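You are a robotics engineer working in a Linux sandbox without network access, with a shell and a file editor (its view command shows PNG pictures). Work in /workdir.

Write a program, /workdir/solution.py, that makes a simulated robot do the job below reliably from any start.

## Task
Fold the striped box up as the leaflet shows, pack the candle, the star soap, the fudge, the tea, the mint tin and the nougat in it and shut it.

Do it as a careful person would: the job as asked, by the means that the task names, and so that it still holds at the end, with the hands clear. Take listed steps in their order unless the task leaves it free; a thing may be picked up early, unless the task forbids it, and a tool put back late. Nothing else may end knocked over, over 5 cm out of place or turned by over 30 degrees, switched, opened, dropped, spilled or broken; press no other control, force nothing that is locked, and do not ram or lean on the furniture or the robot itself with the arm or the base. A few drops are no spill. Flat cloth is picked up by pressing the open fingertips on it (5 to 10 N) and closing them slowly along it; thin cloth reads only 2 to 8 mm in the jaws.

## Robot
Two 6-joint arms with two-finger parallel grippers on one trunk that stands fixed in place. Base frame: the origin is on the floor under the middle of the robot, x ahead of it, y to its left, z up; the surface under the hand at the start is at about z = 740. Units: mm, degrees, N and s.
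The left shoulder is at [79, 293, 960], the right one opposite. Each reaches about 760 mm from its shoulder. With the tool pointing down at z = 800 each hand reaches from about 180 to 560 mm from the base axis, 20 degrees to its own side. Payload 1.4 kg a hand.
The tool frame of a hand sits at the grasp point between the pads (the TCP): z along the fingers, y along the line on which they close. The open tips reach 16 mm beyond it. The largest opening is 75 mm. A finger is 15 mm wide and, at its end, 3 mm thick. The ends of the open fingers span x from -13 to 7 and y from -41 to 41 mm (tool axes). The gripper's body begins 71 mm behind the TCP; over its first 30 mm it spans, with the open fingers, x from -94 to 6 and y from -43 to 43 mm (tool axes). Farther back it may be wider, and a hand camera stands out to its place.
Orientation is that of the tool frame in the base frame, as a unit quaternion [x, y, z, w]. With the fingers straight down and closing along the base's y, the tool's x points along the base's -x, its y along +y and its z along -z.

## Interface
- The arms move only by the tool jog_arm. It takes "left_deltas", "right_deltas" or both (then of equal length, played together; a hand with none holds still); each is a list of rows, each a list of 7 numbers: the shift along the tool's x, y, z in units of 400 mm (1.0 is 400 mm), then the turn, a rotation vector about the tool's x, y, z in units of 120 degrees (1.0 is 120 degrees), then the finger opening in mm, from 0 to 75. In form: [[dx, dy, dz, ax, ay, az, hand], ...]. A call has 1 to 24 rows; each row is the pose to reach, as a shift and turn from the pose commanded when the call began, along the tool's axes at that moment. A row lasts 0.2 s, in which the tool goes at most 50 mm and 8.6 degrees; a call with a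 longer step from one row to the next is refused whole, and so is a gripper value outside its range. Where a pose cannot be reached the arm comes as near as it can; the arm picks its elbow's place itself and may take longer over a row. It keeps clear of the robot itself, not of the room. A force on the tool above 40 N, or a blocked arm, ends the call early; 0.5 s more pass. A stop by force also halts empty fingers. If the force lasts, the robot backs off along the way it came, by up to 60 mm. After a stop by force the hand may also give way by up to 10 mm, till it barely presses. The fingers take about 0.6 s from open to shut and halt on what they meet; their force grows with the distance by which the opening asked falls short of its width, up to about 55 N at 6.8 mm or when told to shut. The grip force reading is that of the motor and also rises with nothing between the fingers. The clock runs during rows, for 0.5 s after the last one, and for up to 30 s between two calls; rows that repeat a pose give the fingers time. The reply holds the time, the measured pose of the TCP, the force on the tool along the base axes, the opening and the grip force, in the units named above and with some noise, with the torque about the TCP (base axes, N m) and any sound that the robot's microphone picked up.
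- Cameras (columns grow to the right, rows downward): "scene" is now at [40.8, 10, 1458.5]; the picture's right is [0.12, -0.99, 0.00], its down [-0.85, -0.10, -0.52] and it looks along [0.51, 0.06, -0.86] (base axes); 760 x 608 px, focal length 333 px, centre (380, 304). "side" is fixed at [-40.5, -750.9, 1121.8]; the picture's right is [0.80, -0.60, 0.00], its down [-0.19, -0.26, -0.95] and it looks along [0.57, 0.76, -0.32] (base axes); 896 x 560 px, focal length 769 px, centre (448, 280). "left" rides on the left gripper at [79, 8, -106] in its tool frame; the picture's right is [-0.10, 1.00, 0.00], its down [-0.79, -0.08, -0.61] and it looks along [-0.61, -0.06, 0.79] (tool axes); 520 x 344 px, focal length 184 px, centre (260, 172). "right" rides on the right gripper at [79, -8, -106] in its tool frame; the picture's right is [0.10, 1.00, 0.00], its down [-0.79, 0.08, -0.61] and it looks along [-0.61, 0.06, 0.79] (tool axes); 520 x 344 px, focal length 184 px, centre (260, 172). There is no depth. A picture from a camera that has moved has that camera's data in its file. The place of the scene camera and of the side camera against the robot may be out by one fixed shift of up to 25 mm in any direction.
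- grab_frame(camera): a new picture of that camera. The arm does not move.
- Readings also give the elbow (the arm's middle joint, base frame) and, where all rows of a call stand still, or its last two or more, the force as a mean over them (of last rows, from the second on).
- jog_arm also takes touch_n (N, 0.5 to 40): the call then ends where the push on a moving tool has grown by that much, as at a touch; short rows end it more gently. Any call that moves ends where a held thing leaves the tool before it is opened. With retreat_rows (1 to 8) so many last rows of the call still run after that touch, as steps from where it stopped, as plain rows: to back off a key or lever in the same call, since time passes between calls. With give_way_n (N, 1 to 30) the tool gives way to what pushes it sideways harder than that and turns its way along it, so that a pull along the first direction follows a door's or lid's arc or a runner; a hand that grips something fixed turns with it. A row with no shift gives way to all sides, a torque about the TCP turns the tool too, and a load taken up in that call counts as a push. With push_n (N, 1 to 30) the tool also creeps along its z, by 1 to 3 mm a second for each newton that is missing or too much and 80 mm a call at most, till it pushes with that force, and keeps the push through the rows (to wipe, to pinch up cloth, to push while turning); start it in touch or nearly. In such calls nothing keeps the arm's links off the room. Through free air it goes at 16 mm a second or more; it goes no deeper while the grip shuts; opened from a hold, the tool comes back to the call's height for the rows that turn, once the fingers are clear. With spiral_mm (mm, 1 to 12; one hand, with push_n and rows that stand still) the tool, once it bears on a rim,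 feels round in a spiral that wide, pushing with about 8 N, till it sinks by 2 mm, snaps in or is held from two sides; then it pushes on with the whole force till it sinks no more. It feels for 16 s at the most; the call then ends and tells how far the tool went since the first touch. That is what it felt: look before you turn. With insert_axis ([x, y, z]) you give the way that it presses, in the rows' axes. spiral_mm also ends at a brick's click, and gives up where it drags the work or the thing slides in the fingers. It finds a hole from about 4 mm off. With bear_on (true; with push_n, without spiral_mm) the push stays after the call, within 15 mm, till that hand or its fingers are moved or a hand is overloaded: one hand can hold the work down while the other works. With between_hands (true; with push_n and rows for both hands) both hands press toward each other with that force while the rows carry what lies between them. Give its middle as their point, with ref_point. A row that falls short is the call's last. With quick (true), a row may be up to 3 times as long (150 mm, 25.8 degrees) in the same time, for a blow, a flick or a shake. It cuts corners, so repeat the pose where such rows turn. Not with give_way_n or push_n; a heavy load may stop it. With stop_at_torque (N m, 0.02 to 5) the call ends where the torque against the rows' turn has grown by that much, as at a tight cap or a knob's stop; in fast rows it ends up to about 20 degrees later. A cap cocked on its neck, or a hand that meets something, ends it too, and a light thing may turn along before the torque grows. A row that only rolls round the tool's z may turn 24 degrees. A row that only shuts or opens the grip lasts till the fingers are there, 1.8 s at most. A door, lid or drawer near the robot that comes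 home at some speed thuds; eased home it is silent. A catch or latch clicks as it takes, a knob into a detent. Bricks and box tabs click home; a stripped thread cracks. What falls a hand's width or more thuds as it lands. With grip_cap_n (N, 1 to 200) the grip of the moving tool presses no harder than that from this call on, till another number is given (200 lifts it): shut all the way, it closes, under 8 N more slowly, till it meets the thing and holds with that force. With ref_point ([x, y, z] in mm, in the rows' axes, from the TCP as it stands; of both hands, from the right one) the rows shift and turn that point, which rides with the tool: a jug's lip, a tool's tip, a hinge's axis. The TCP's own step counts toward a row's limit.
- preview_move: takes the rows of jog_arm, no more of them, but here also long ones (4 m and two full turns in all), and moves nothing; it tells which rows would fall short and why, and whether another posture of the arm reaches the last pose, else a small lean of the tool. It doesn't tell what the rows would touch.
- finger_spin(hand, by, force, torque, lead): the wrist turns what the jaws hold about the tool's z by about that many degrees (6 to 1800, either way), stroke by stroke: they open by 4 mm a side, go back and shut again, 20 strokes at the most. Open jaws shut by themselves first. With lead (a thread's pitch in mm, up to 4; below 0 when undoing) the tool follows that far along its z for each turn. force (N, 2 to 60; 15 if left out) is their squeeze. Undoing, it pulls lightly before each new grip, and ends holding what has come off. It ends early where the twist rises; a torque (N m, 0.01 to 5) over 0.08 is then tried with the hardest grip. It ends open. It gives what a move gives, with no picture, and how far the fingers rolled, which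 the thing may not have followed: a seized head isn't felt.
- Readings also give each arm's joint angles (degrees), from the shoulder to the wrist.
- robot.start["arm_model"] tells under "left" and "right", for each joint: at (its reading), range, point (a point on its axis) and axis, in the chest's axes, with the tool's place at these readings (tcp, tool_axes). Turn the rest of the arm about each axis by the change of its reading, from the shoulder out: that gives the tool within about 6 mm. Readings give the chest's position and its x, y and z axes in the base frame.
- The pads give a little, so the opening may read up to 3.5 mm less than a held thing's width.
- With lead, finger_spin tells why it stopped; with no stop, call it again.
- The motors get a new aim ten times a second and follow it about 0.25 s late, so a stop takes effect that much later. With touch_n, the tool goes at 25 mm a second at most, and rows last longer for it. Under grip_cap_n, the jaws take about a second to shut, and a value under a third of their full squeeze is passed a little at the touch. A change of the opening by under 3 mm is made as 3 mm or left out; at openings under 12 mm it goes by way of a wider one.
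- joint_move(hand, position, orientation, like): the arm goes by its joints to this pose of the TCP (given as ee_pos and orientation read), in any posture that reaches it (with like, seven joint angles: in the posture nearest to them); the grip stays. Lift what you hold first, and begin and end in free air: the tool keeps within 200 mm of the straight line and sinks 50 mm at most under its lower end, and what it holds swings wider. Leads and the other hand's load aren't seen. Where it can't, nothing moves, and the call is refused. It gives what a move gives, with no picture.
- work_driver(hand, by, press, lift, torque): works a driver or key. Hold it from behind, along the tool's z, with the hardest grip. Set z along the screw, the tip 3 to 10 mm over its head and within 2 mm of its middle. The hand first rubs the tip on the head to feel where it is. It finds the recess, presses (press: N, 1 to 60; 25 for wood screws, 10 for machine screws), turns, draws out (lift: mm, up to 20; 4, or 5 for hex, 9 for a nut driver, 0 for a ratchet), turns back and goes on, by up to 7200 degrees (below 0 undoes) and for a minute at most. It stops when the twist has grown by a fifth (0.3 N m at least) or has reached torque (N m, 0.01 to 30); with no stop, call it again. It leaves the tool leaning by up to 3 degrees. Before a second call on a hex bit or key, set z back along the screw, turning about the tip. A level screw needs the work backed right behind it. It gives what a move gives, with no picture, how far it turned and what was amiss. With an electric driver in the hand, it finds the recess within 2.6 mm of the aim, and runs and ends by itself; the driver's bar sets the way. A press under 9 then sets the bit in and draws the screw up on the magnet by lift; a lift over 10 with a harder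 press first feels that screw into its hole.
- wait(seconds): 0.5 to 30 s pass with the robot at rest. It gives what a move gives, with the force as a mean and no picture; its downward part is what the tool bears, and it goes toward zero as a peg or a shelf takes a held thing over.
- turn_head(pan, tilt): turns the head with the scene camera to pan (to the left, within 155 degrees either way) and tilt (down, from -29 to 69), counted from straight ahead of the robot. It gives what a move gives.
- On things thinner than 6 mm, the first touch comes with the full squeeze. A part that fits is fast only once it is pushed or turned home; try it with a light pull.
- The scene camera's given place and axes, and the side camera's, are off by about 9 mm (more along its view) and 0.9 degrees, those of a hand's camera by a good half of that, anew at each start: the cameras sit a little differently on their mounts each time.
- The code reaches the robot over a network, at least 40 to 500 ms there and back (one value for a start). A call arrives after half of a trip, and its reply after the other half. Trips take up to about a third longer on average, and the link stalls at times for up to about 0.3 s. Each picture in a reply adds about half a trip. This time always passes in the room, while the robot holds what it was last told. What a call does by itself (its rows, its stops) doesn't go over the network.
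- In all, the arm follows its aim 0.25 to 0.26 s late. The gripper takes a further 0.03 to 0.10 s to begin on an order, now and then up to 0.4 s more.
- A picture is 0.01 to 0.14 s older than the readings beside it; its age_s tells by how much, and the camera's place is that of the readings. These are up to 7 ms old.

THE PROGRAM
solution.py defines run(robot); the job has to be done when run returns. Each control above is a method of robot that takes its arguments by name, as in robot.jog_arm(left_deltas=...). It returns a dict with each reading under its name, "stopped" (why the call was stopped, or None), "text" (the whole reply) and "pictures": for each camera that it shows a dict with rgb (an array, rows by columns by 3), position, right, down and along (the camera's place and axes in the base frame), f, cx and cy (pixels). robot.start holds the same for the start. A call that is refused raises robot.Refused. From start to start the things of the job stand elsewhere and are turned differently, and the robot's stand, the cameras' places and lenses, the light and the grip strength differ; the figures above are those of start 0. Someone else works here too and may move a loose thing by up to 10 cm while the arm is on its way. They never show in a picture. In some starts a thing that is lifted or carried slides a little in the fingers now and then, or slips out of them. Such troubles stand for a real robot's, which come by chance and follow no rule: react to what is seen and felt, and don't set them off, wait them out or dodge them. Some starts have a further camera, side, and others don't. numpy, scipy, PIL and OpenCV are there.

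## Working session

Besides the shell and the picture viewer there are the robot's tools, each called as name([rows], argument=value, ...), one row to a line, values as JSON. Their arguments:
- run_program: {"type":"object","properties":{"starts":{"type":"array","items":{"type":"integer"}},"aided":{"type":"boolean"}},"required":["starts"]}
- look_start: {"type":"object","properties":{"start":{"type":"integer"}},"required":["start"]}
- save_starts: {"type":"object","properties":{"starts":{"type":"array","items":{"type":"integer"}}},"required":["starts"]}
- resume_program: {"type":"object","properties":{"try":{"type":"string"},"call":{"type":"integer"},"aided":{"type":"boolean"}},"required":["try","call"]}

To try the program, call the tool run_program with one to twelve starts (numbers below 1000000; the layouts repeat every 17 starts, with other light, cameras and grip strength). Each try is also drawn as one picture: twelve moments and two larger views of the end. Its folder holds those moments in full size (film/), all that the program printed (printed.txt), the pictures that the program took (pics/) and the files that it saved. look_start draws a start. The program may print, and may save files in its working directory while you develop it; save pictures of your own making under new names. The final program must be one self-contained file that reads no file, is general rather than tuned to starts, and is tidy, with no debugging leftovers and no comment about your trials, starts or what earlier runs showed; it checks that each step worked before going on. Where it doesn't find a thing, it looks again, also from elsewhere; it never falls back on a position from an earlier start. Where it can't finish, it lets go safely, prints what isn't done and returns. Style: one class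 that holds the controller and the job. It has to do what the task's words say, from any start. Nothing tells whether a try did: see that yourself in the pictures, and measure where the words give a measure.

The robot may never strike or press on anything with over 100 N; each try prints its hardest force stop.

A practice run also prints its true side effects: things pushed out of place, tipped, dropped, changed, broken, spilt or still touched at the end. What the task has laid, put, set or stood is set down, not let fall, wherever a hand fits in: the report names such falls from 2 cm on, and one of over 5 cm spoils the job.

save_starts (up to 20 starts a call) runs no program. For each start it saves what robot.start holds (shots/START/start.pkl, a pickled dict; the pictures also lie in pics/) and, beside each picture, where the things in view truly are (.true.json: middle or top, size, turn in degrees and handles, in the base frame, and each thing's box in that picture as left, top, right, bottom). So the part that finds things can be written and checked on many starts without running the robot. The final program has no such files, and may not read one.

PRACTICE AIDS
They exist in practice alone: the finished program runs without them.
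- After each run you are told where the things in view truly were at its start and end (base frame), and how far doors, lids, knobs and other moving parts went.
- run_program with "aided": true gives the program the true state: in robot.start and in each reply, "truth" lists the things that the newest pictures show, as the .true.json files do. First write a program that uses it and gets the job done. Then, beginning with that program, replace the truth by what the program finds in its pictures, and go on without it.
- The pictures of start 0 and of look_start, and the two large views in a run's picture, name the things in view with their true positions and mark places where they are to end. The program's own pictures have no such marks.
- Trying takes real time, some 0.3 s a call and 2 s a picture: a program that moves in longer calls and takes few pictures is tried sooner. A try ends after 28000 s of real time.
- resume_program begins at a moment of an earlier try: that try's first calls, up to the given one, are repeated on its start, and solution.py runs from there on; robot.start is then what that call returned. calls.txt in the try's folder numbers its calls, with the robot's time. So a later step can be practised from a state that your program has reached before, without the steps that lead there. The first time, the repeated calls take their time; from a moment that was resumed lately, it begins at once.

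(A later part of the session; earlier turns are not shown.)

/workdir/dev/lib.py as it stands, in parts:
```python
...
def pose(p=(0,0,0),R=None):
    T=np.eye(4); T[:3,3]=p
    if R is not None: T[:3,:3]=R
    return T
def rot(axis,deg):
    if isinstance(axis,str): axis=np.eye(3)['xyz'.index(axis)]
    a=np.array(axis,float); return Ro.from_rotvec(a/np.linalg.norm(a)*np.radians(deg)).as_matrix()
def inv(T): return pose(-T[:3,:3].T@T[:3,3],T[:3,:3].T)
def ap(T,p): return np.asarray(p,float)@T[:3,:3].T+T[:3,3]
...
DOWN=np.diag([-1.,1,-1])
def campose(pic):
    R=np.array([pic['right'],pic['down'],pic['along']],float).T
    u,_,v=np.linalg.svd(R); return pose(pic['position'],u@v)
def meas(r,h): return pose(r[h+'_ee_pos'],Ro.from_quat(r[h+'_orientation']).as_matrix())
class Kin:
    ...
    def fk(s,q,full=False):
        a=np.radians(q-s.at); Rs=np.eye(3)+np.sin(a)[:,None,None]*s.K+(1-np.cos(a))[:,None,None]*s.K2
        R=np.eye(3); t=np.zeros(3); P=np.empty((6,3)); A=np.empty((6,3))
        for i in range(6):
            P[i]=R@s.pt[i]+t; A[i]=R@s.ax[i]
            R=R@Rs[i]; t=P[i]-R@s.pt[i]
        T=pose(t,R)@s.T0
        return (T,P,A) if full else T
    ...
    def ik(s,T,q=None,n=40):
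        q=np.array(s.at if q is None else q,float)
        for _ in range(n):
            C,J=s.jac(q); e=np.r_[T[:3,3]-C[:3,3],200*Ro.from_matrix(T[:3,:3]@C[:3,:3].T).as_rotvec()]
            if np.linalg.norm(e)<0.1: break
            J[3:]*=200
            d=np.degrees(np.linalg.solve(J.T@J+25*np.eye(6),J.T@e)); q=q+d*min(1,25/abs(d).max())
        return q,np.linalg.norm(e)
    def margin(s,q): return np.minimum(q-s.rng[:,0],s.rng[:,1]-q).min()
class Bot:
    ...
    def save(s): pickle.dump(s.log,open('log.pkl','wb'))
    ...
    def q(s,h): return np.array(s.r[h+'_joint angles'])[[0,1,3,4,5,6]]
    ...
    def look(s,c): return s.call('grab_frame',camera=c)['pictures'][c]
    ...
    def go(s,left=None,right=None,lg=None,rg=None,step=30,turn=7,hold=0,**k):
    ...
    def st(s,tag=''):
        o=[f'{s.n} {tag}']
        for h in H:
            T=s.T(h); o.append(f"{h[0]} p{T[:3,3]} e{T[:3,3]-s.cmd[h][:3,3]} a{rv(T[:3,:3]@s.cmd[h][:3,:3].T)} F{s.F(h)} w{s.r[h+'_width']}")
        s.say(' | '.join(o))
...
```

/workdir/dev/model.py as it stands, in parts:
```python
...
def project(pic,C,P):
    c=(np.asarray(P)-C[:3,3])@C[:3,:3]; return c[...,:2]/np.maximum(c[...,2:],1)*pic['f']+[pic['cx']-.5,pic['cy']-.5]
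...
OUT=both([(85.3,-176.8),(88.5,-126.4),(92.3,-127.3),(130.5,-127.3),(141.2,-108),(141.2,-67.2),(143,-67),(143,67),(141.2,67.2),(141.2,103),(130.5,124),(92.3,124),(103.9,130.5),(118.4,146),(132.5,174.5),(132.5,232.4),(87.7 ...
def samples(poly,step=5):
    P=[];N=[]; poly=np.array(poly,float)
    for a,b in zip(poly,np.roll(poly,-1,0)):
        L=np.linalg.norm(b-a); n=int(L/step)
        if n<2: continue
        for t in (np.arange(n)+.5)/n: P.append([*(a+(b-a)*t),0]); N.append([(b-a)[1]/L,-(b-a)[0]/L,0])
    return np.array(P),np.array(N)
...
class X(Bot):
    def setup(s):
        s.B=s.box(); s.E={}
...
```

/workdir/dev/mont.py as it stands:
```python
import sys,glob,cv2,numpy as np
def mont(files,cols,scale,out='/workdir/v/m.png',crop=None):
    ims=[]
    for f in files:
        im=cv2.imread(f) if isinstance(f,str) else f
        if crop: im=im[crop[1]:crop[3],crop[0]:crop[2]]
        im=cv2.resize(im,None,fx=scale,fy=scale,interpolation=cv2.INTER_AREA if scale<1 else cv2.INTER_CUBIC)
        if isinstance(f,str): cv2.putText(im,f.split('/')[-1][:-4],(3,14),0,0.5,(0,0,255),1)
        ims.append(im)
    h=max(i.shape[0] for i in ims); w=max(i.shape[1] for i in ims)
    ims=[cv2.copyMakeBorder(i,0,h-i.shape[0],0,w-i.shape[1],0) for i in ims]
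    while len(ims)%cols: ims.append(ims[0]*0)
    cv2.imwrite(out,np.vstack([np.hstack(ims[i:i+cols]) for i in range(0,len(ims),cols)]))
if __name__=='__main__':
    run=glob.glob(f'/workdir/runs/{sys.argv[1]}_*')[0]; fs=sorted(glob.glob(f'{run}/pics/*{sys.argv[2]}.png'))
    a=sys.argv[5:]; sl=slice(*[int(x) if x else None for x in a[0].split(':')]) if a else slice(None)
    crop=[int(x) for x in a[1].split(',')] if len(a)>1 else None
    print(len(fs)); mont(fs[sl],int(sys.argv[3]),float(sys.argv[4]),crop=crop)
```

View /workdir/v/m.png

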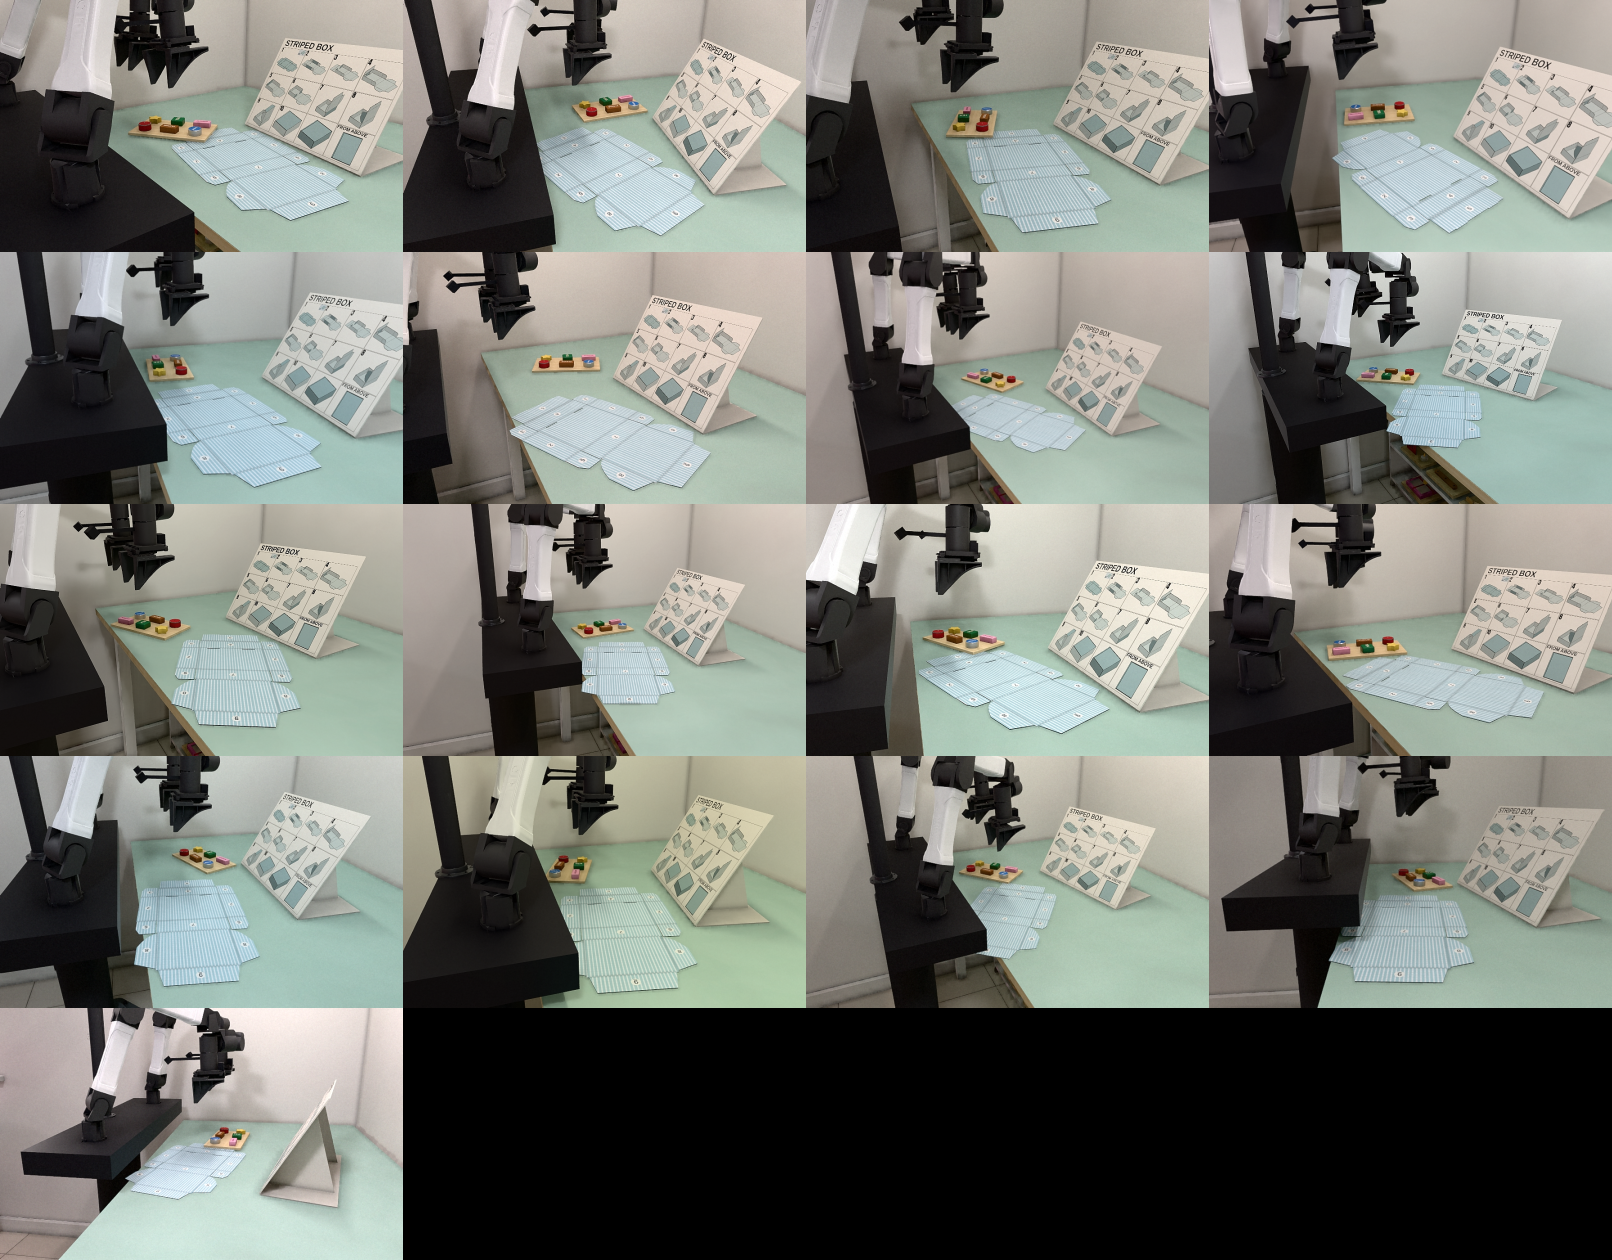

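View /workdir/v/a.png

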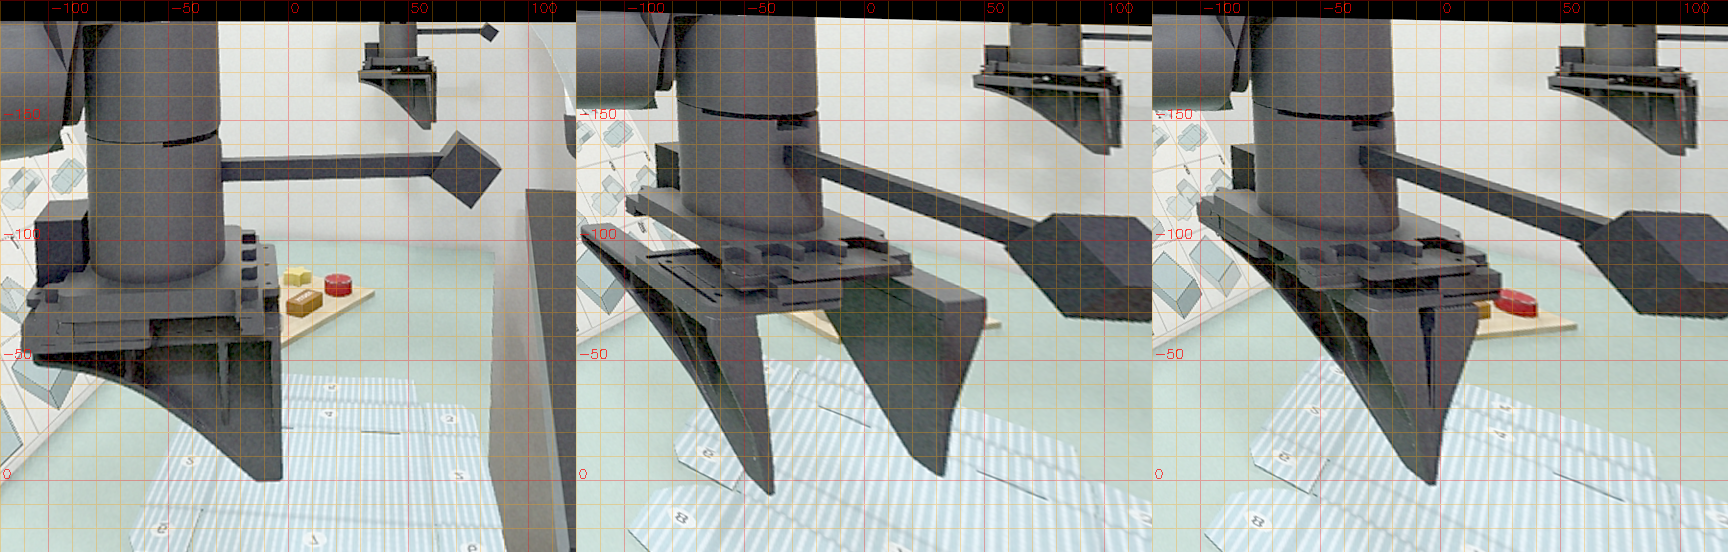

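```bash
cd /workdir; cat runs/012_start12/log.txt | cut -c1-170; tail -5 runs/012_start12/calls.txt | cut -c1-200; python3 dev/mont.py 012 side 3 0.9 : 250,120,800,480
```

```text
cal left [-10.8 -17.   -5.8  -1.4  -1.6   0.8] 101 107
cal right [-1.9  5.9  1.7  0.9 -2.7 -2.4] 77 83
18 floor tip [-147.5   11.8    0.6] e [-0.3  1.8  4.6] F [-0.2 -0.9  8.1] w 74.9 {} [-0.1  1. ] 172.0 0
19 -150,12 tip [-149.    11.6    9.5] e [ 0.8  1.6 -3.2] F [ 0.6  0.4 -0.7] w 74.9 {} [-0.1  1. ] 172.0 0
20 -147,0 tip [-147.6   11.1    1.6] e [-0.6  1.1  1. ] F [-0.  -0.5  3. ] w 74.9 {} [-0.1  1. ] 172.0 0
21 -103,0 tip [-137.4    7.3    3.1] e [-34.1  -4.1   4.1] F [-9.6  1.2 -0.9] w 74.9 {} [3.7 2.5] 172.0 0
22 arc[15, 30] tip [-103.3   11.6   21.2] e [-2.1  1.5 -1.4] F [-2.6 -1.  -2.3] w 74.9 {'side-': 0.7} [3.7 2.5] 172.0 0
24 -150,25 tip [-151.    10.1   26.9] e [-0.9  0.1  1.3] F [4.7 2.6 0.4] w 74.9 {'side-': 0.7} [3.7 2.5] 172.0 0
25 -150,12 tip [-150.9    9.3   13.9] e [-0.8 -0.7  1.3] F [2.  1.  1.1] w 74.9 {'side-': 0.7} [0. 0.] 172.0 0
26 -147,0 tip [-147.8    9.6    2.3] e [-0.7 -0.4  1.7] F [ 0.7 -0.2  2.3] w 74.9 {'side-': 0.7} [0. 0.] 172.0 0
27 -103,0 tip [-140.9    6.2    3.4] e [-37.5  -5.4   4.6] F [-11.1  -0.    1.4] w 74.9 {'side-': 1.0} [0. 0.] 172.0 0
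28 arc[15, 30, 45] tip [-133.1    5.9   33.6] e [-33.3  -5.5   3.6] F [-7.6 -1.5 -0.1] w 74.9 {'side-': 36.3} [0. 0.] 172.0 0
30 -150,25 tip [-150.9    9.6   25.7] e [-0.8 -0.4  0.1] F [4.6 0.3 1.2] w 74.9 {'side-': 14.5} [-0.1  1. ] 172.0 0
33 -152,4 tip [-151.    11.     5.5] e [1.  1.1 0.8] F [5.1 1.7 1.3] w 74.9 {'side-': 14.5} [0. 0.] 172.0 0
34 -130,4 tip [-139.8   10.5    5.4] e [-9.7  0.1  1.2] F [-6.1 -0.3 -1.8] w 74.9 {'side-': 16.0} [0. 0.] 172.0 0
35 -125,12 tip [-137.3   10.3   12.3] e [-12.3  -0.2   0.2] F [-5.8 -1.4 -0.3] w 74.9 {'side-': 24.3} [0. 0.] 172.0 0
36 -115,22 tip [-131.8    9.7   23. ] e [-16.8  -1.    1.2] F [-7.1 -0.9 -0.1] w 74.9 {'side-': 37.7} [0. 0.] 172.0 0
37 -150,20 tip [-150.9   11.5   22. ] e [-0.9  1.5  1.4] F [4.8 1.6 1.8] w 74.9 {'side-': 16.6} [0. 0.] 172.0 0
38 -130,20 tip [-129.    12.7   20.5] e [ 0.8  2.8 -0.2] F [-4.  -2.6 -1.6] w 74.9 {'side-': 16.2} [0. 0.] 172.0 0
39 -110,28 tip [-109.4   11.5   28.1] e [ 0.5  1.6 -0.6] F [-4.5 -1.4 -0.8] w 74.9 {'side-': 16.2} [0. 0.] 172.0 0
40 -140,25 tip [-139.3   10.9   28. ] e [0.8 0.9 2.3] F [4.2 0.7 1.1] w 74.9 {'side-': 16.2} [0. 0.] 172.0 0
41 -110,28 tip [-109.2   11.    28.3] e [ 0.8  1.  -0.4] F [-2.4 -1.1 -0.5] w 74.9 {'side-': 16.2} [0. 0.] 172.0 0
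42 -100,32 tip [-98.4  11.4  31.4] e [ 1.5  1.5 -1.4] F [-3.3 -0.9 -0.1] w 74.9 {'side-': 16.2} [0. 0.] 172.0 0
43 -91,35 tip [-90.7  11.4  35.6] e [ 0.2  1.4 -0.1] F [-3.1 -1.  -0.8] w 74.9 {'side-': 16.2} [0. 0.] 172.0 0
44 -85,35 tip [-84.3  12.3  35. ] e [ 0.6  2.3 -0.7] F [-2.9 -1.2 -1.3] w 74.9 {'side-': 16.2} [0. 0.] 172.0 0
47 -100,35 tip [-99.7  11.7  36.2] e [0.2 1.7 0.6] F [ 3.9  1.6 -0.2] w 74.9 {'side-': 16.2} [0. 0.] 172.0 0
48 -115,32 tip [-115.     9.9   33.9] e [ 0.1 -0.1  1.3] F [4.3 0.  0.7] w 74.9 {'side-': 16.2} [0. 0.] 172.0 0
49 -135,30 tip [-135.    11.2   32.7] e [0.1 1.2 2. ] F [3.4 1.3 0.4] w 74.9 {'side-': 16.2} [0. 0.] 172.0 0
50 waited tip [-135.    11.2   32.5] e [0.1 1.2 1.8] F [1.7 0.5 0.6] w 74.9 {'side-': 16.2} [-1.1  0.9] 172.0 0
49 65.1 s jog_arm
50 75.8 s wait
51 76.1 s grab_frame
52 76.4 s grab_frame
53 76.8 s grab_frame
6
```

View /workdir/v/m.png

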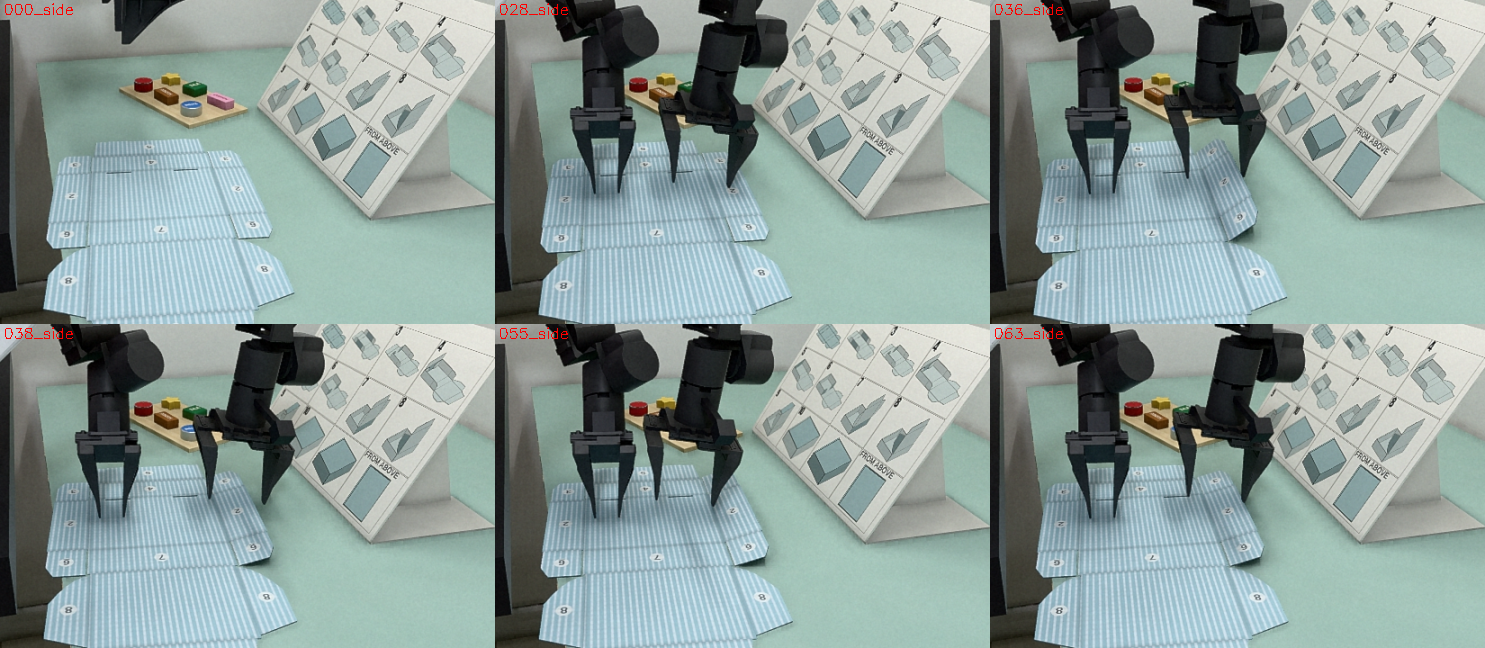

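```bash
cd /workdir; cat > solution.py <<'E'
import sys; sys.path.insert(0,'/workdir/dev')
from model import *
def jgo(b,h,T,g=None):
    K=b.kin[h]; q0,_=K.ik(b.cmd[h],b.q(h)); q1,e=K.ik(T,q0)
    n=int(abs(q1-q0).max()/5)+1
    b.go(**{h:[K.fk(q0+(q1-q0)*i/n) for i in range(1,n+1)],h[0]+'g':g},step=48,turn=8.4,hold=2)
def run(robot):
    b=X(robot); b.setup(); rng=np.random.default_rng(1)
    park={'left':pose([280,280,980],DOWN),'right':pose([250,-520,980],DOWN)}
    b.go(left=park['left'],right=park['right'],step=45)
    b.look('scene'); P,N=samples(OUT)
    for h in ('right','left'):
        K=b.kin[h]; n=0; last=b.q(h)
        while n<14:
            R=rot('x',rng.uniform(-35,35))@rot('y',rng.uniform(-35,20))@rot('z',rng.uniform(-110,110))@DOWN
            p=ap(b.B,[rng.uniform(-60,140),rng.uniform(-120,160),rng.uniform(70,130)])
            T=pose(p,R); q,e=K.ik(T,K.at)
            if e>.5 or K.margin(q)<8 or abs(q-last).max()>90: continue
            G=ap(T,[[-100,0,-55],[100,0,-120],[0,45,16],[0,-45,16],[-120,0,-180]]); 
            if G[:,2].min()<785 or ap(inv(b.B),G)[:,0].min()<-130 or G[:,0].min()<215: continue
            C=inv(b.B)@T@inv(meas(robot.start,h))@campose(robot.start['pictures'][h]); pic=robot.start['pictures'][h]
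            x=project(pic,C,P); vis=(x[:,0]>0)&(x[:,0]<520)&(x[:,1]>0)&(x[:,1]<230)&((P-C[:3,3])@C[:3,2]>30)
            if vis.sum()<110: continue
            jgo(b,h,T,[75,40,0][n%3]); b.look(h); n+=1; last=q; b.st()
        jgo(b,h,park[h],75)
    b.save()
E
```

```text
(no output)
```

run_program(starts=[12,9,11], aided=true)

```text
start 12: the program ran to its end; ended at 134 s after 66 calls; force stops 0; side effects: none; picture: runs/013_start12/film.png
truly, at the start (base frame, mm): striped box middle [349.0, -190.0, 741.0], turned 172.0 degrees; candle middle [415.0, 219.0, 759.0], turned 26.0 degrees; striped box inside top [349.0, -192.0, 742.0], turned 172.0 degrees; star soap middle [479.0, 247.0, 758.0], turned 13.0 degrees; fudge middle [444.0, 144.0, 758.0], turned 109.0 degrees; tea middle [509.0, 170.0, 759.0], turned 28.0 degrees; mint tin middle [474.0, 70.0, 758.0], turned 10.0 degrees; nougat middle [539.0, 96.0, 758.0], turned 116.0 degrees; striped box front wall middle [363.0, -96.0, 741.0], turned to -0.0 degrees (shut 90.0, open 0.0); striped box wall top middle [367.0, -68.0, 741.0], turned to -0.0 degrees (shut 90.0, open 0.0); striped box inner wall middle [371.0, -40.0, 741.0], turned to -0.0 degrees (shut 90.0, open 0.0); striped box right front ear middle [248.0, -78.0, 741.0], turned to -0.0 degrees (shut 90.0, open 0.0); striped box right side middle [233.0, -173.0, 741.0], turned to -0.0 degrees (shut 90.0, open 0.0); treats board middle [477.0, 157.0, 744.0], turned 22.0 degrees; striped box left front ear middle [479.0, -112.0, 741.0], turned to -0.0 degrees (shut 90.0, open 0.0); striped box left side middle [465.0, -207.0, 741.0], turned to -0.0 degrees (shut 90.0, open 0.0)
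truly, at the end (base frame, mm): striped box middle [349.0, -190.0, 741.0], turned 172.0 degrees; candle middle [415.0, 219.0, 759.0], turned 26.0 degrees; striped box inside top [349.0, -192.0, 742.0], turned 172.0 degrees; star soap middle [479.0, 247.0, 758.0], turned 13.0 degrees; fudge middle [444.0, 144.0, 758.0], turned 109.0 degrees; tea middle [509.0, 170.0, 759.0], turned 28.0 degrees; mint tin middle [474.0, 70.0, 758.0], turned 10.0 degrees; nougat middle [539.0, 96.0, 758.0], turned 116.0 degrees; striped box lid flap middle [309.0, -463.0, 741.0], turned to 0.0 degrees (shut 90.0, open 0.0); striped box lid middle [322.0, -376.0, 741.0], turned to 0.0 degrees (shut 90.0, open 0.0); striped box right lid wing middle [215.0, -364.0, 741.0], turned to 0.0 degrees (shut 90.0, open 0.0); striped box left lid wing middle [428.0, -395.0, 741.0], turned to 0.0 degrees (shut 90.0, open 0.0); treats board middle [477.0, 157.0, 744.0], turned 22.0 degrees; striped box back wall middle [335.0, -285.0, 741.0], turned to -0.0 degrees (shut 90.0, open 0.0); striped box right back ear middle [220.0, -267.0, 741.0], turned to 0.0 degrees (shut 90.0, open 0.0); striped box left back ear middle [451.0, -301.0, 741.0], turned to 0.0 degrees (shut 90.0, open 0.0)
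truly, parts that move: striped box front wall turns from 90 (shut) to 0 (open) degrees: -0 at the start, -0 to -0 on the way, -0 at the end; striped box wall top turns from 90 (shut) to 0 (open) degrees: -0 at the start, -0 to -0 on the way, -0 at the end; striped box inner wall turns from 90 (shut) to 0 (open) degrees: -0 at the start, -0 to -0 on the way, -0 at the end; striped box right front ear turns from 90 (shut) to 0 (open) degrees: -0 at the start, -0 to -0 on the way, -0 at the end; striped box right side turns from 90 (shut) to 0 (open) degrees: -0 at the start, -0 to -0 on the way, -0 at the end; striped box left front ear turns from 90 (shut) to 0 (open) degrees: -0 at the start, -0 to -0 on the way, -0 at the end; striped box left side turns from 90 (shut) to 0 (open) degrees: -0 at the start, -0 to -0 on the way, -0 at the end; striped box lid flap turns from 90 (shut) to 0 (open) degrees: 0 at the start, 0 to 0 on the way, 0 at the end

start 9: the program crashed; ended at 0 s after 1 calls; force stops 0; side effects: none; picture: runs/013_start9/film.png
truly, at the start (base frame, mm): striped box middle [375.0, -199.0, 741.0], turned 161.0 degrees; candle middle [336.0, 97.0, 759.0], turned 101.0 degrees; striped box inside top [374.0, -200.0, 742.0], turned 161.0 degrees; star soap middle [325.0, 167.0, 758.0], turned 88.0 degrees; fudge middle [415.0, 107.0, 758.0], turned -176.0 degrees; tea middle [407.0, 176.0, 759.0], turned 103.0 degrees; mint tin middle [494.0, 116.0, 758.0], turned 85.0 degrees; nougat middle [486.0, 186.0, 758.0], turned -169.0 degrees; striped box right front ear middle [295.0, -71.0, 741.0], turned to -0.0 degrees (shut 90.0, open 0.0); striped box right side middle [264.0, -162.0, 741.0], turned to -0.0 degrees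 (shut 90.0, open 0.0); treats board middle [411.0, 141.0, 744.0], turned 97.0 degrees; striped box front wall middle [405.0, -109.0, 741.0], turned to -0.0 degrees (shut 90.0, open 0.0); striped box wall top middle [415.0, -82.0, 741.0], turned to -0.0 degrees (shut 90.0, open 0.0); striped box right back ear middle [234.0, -252.0, 741.0], turned to 0.0 degrees (shut 90.0, open 0.0); striped box inner wall middle [423.0, -55.0, 741.0], turned to 0.0 degrees (shut 90.0, open 0.0); striped box back wall middle [344.0, -290.0, 741.0], turned to -0.0 degrees (shut 90.0, open 0.0)
truly, at the end (base frame, mm): striped box middle [375.0, -199.0, 741.0], turned 161.0 degrees; candle middle [336.0, 97.0, 759.0], turned 101.0 degrees; striped box inside top [374.0, -200.0, 742.0], turned 161.0 degrees; star soap middle [325.0, 167.0, 758.0], turned 88.0 degrees; fudge middle [415.0, 107.0, 758.0], turned -176.0 degrees; tea middle [407.0, 176.0, 759.0], turned 103.0 degrees; mint tin middle [494.0, 116.0, 758.0], turned 85.0 degrees; nougat middle [486.0, 186.0, 758.0], turned -169.0 degrees; striped box right front ear middle [295.0, -71.0, 741.0], turned to -0.0 degrees (shut 90.0, open 0.0); striped box right side middle [264.0, -162.0, 741.0], turned to -0.0 degrees (shut 90.0, open 0.0); treats board middle [411.0, 141.0, 744.0], turned 97.0 degrees; striped box front wall middle [405.0, -109.0, 741.0], turned to -0.0 degrees (shut 90.0, open 0.0); striped box wall top middle [415.0, -82.0, 741.0], turned to -0.0 degrees (shut 90.0, open 0.0); striped box right back ear middle [234.0, -252.0, 741.0], turned to 0.0 degrees (shut 90.0, open 0.0); striped box inner wall middle [423.0, -55.0, 741.0], turned to 0.0 degrees (shut 90.0, open 0.0); striped box back wall middle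 [344.0, -290.0, 741.0], turned to -0.0 degrees (shut 90.0, open 0.0)
truly, parts that move: striped box right front ear turns from 90 (shut) to 0 (open) degrees: -0 at the start, -0 to -0 on the way, -0 at the end; striped box right side turns from 90 (shut) to 0 (open) degrees: -0 at the start, -0 to -0 on the way, -0 at the end; striped box front wall turns from 90 (shut) to 0 (open) degrees: -0 at the start, -0 to -0 on the way, -0 at the end; striped box wall top turns from 90 (shut) to 0 (open) degrees: -0 at the start, -0 to -0 on the way, -0 at the end; striped box right back ear turns from 90 (shut) to 0 (open) degrees: 0 at the start, 0 to 0 on the way, 0 at the end; striped box inner wall turns from 90 (shut) to 0 (open) degrees: 0 at the start, 0 to 0 on the way, 0 at the end; striped box back wall turns from 90 (shut) to 0 (open) degrees: -0 at the start, -0 to -0 on the way, -0 at the end
Traceback (most recent call last):
  File "solution.py", line 10, in run
    b.go(left=park['left'],right=park['right'],step=45)
    ~~~~^^^^^^^^^^^^^^^^^^^^^^^^^^^^^^^^^^^^^^^^^^^^^^^
  File "/workdir/dev/lib.py", line 97, in go
    r=s.call('jog_arm',**args,**k)
  File "/workdir/dev/lib.py", line 59, in call
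    r=getattr(s.robot,name)(**k); s.n+=1; s.upd(r)
Refused: 75.1 is not a number from 0 to 75

start 11: the program ran to its end; ended at 103 s after 62 calls; force stops 0; side effects: none; picture: runs/013_start11/film.png
truly, at the start (base frame, mm): striped box middle [440.0, -150.0, 741.0], turned -149.0 degrees; candle middle [499.0, 144.0, 759.0], turned -100.0 degrees; striped box inside top [441.0, -151.0, 742.0], turned -149.0 degrees; star soap middle [484.0, 75.0, 758.0], turned -113.0 degrees; fudge middle [422.0, 164.0, 758.0], turned -17.0 degrees; tea middle [404.0, 96.0, 759.0], turned -98.0 degrees; mint tin middle [344.0, 183.0, 758.0], turned -116.0 degrees; nougat middle [327.0, 116.0, 758.0], turned -10.0 degrees; treats board middle [413.0, 130.0, 744.0], turned -104.0 degrees; striped box right front ear middle [291.0, -126.0, 741.0], turned to -0.0 degrees (shut 90.0, open 0.0); striped box inner wall middle [363.0, -19.0, 741.0], turned to -0.0 degrees (shut 90.0, open 0.0); striped box wall top middle [377.0, -43.0, 741.0], turned to -0.0 degrees (shut 90.0, open 0.0); striped box front wall middle [392.0, -67.0, 741.0], turned to -0.0 degrees (shut 90.0, open 0.0); striped box right side middle [339.0, -209.0, 741.0], turned to -0.0 degrees (shut 90.0, open 0.0); striped box left front ear middle [492.0, -7.0, 741.0], turned to -0.0 degrees (shut 90.0, open 0.0); striped box right back ear middle [388.0, -291.0, 741.0], turned to 0.0 degrees (shut 90.0, open 0.0)
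truly, at the end (base frame, mm): striped box middle [440.0, -150.0, 741.0], turned -149.0 degrees; candle middle [499.0, 144.0, 759.0], turned -100.0 degrees; striped box inside top [441.0, -151.0, 742.0], turned -149.0 degrees; star soap middle [484.0, 75.0, 758.0], turned -113.0 degrees; fudge middle [422.0, 164.0, 758.0], turned -17.0 degrees; tea middle [404.0, 96.0, 759.0], turned -98.0 degrees; mint tin middle [344.0, 183.0, 758.0], turned -116.0 degrees; nougat middle [327.0, 116.0, 758.0], turned -10.0 degrees; treats board middle [413.0, 130.0, 744.0], turned -104.0 degrees; striped box right lid wing middle [445.0, -369.0, 741.0], turned to 0.0 degrees (shut 90.0, open 0.0); striped box right back ear middle [388.0, -291.0, 741.0], turned to 0.0 degrees (shut 90.0, open 0.0); striped box inner wall middle [363.0, -19.0, 741.0], turned to -0.0 degrees (shut 90.0, open 0.0); striped box right side middle [339.0, -209.0, 741.0], turned to -0.0 degrees (shut 90.0, open 0.0); striped box wall top middle [377.0, -43.0, 741.0], turned to -0.0 degrees (shut 90.0, open 0.0); striped box lid middle [536.0, -311.0, 741.0], turned to 0.0 degrees (shut 90.0, open 0.0); striped box left front ear middle [492.0, -7.0, 741.0], turned to -0.0 degrees (shut 90.0, open 0.0)
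truly, parts that move: striped box right front ear turns from 90 (shut) to 0 (open) degrees: -0 at the start, -0 to -0 on the way, -0 at the end; striped box inner wall turns from 90 (shut) to 0 (open) degrees: -0 at the start, -0 to -0 on the way, -0 at the end; striped box wall top turns from 90 (shut) to 0 (open) degrees: -0 at the start, -0 to -0 on the way, -0 at the end; striped box front wall turns from 90 (shut) to 0 (open) degrees: -0 at the start, -0 to -0 on the way, -0 at the end; striped box right side turns from 90 (shut) to 0 (open) degrees: -0 at the start, -0 to -0 on the way, -0 at the end; striped box left front ear turns from 90 (shut) to 0 (open) degrees: -0 at the start, -0 to -0 on the way, -0 at the end; striped box right back ear turns from 90 (shut) to 0 (open) degrees: 0 at the start, 0 to 0 on the way, 0 at the end; striped box right lid wing turns from 90 (shut) to 0 (open) degrees: 0 at the start, 0 to 0 on the way, 0 at the end
```

```bash
cd /workdir; ls runs; grep -h '#' runs/01[345]*/log.txt | cut -c1-250 | head
```

```text
002_start3
003_start8
004_start12
005_start8
006_start12
007_start12
008_start12
009_start12
010_start12
011_start12
012_start12
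013_start11
013_start12
013_start9
```

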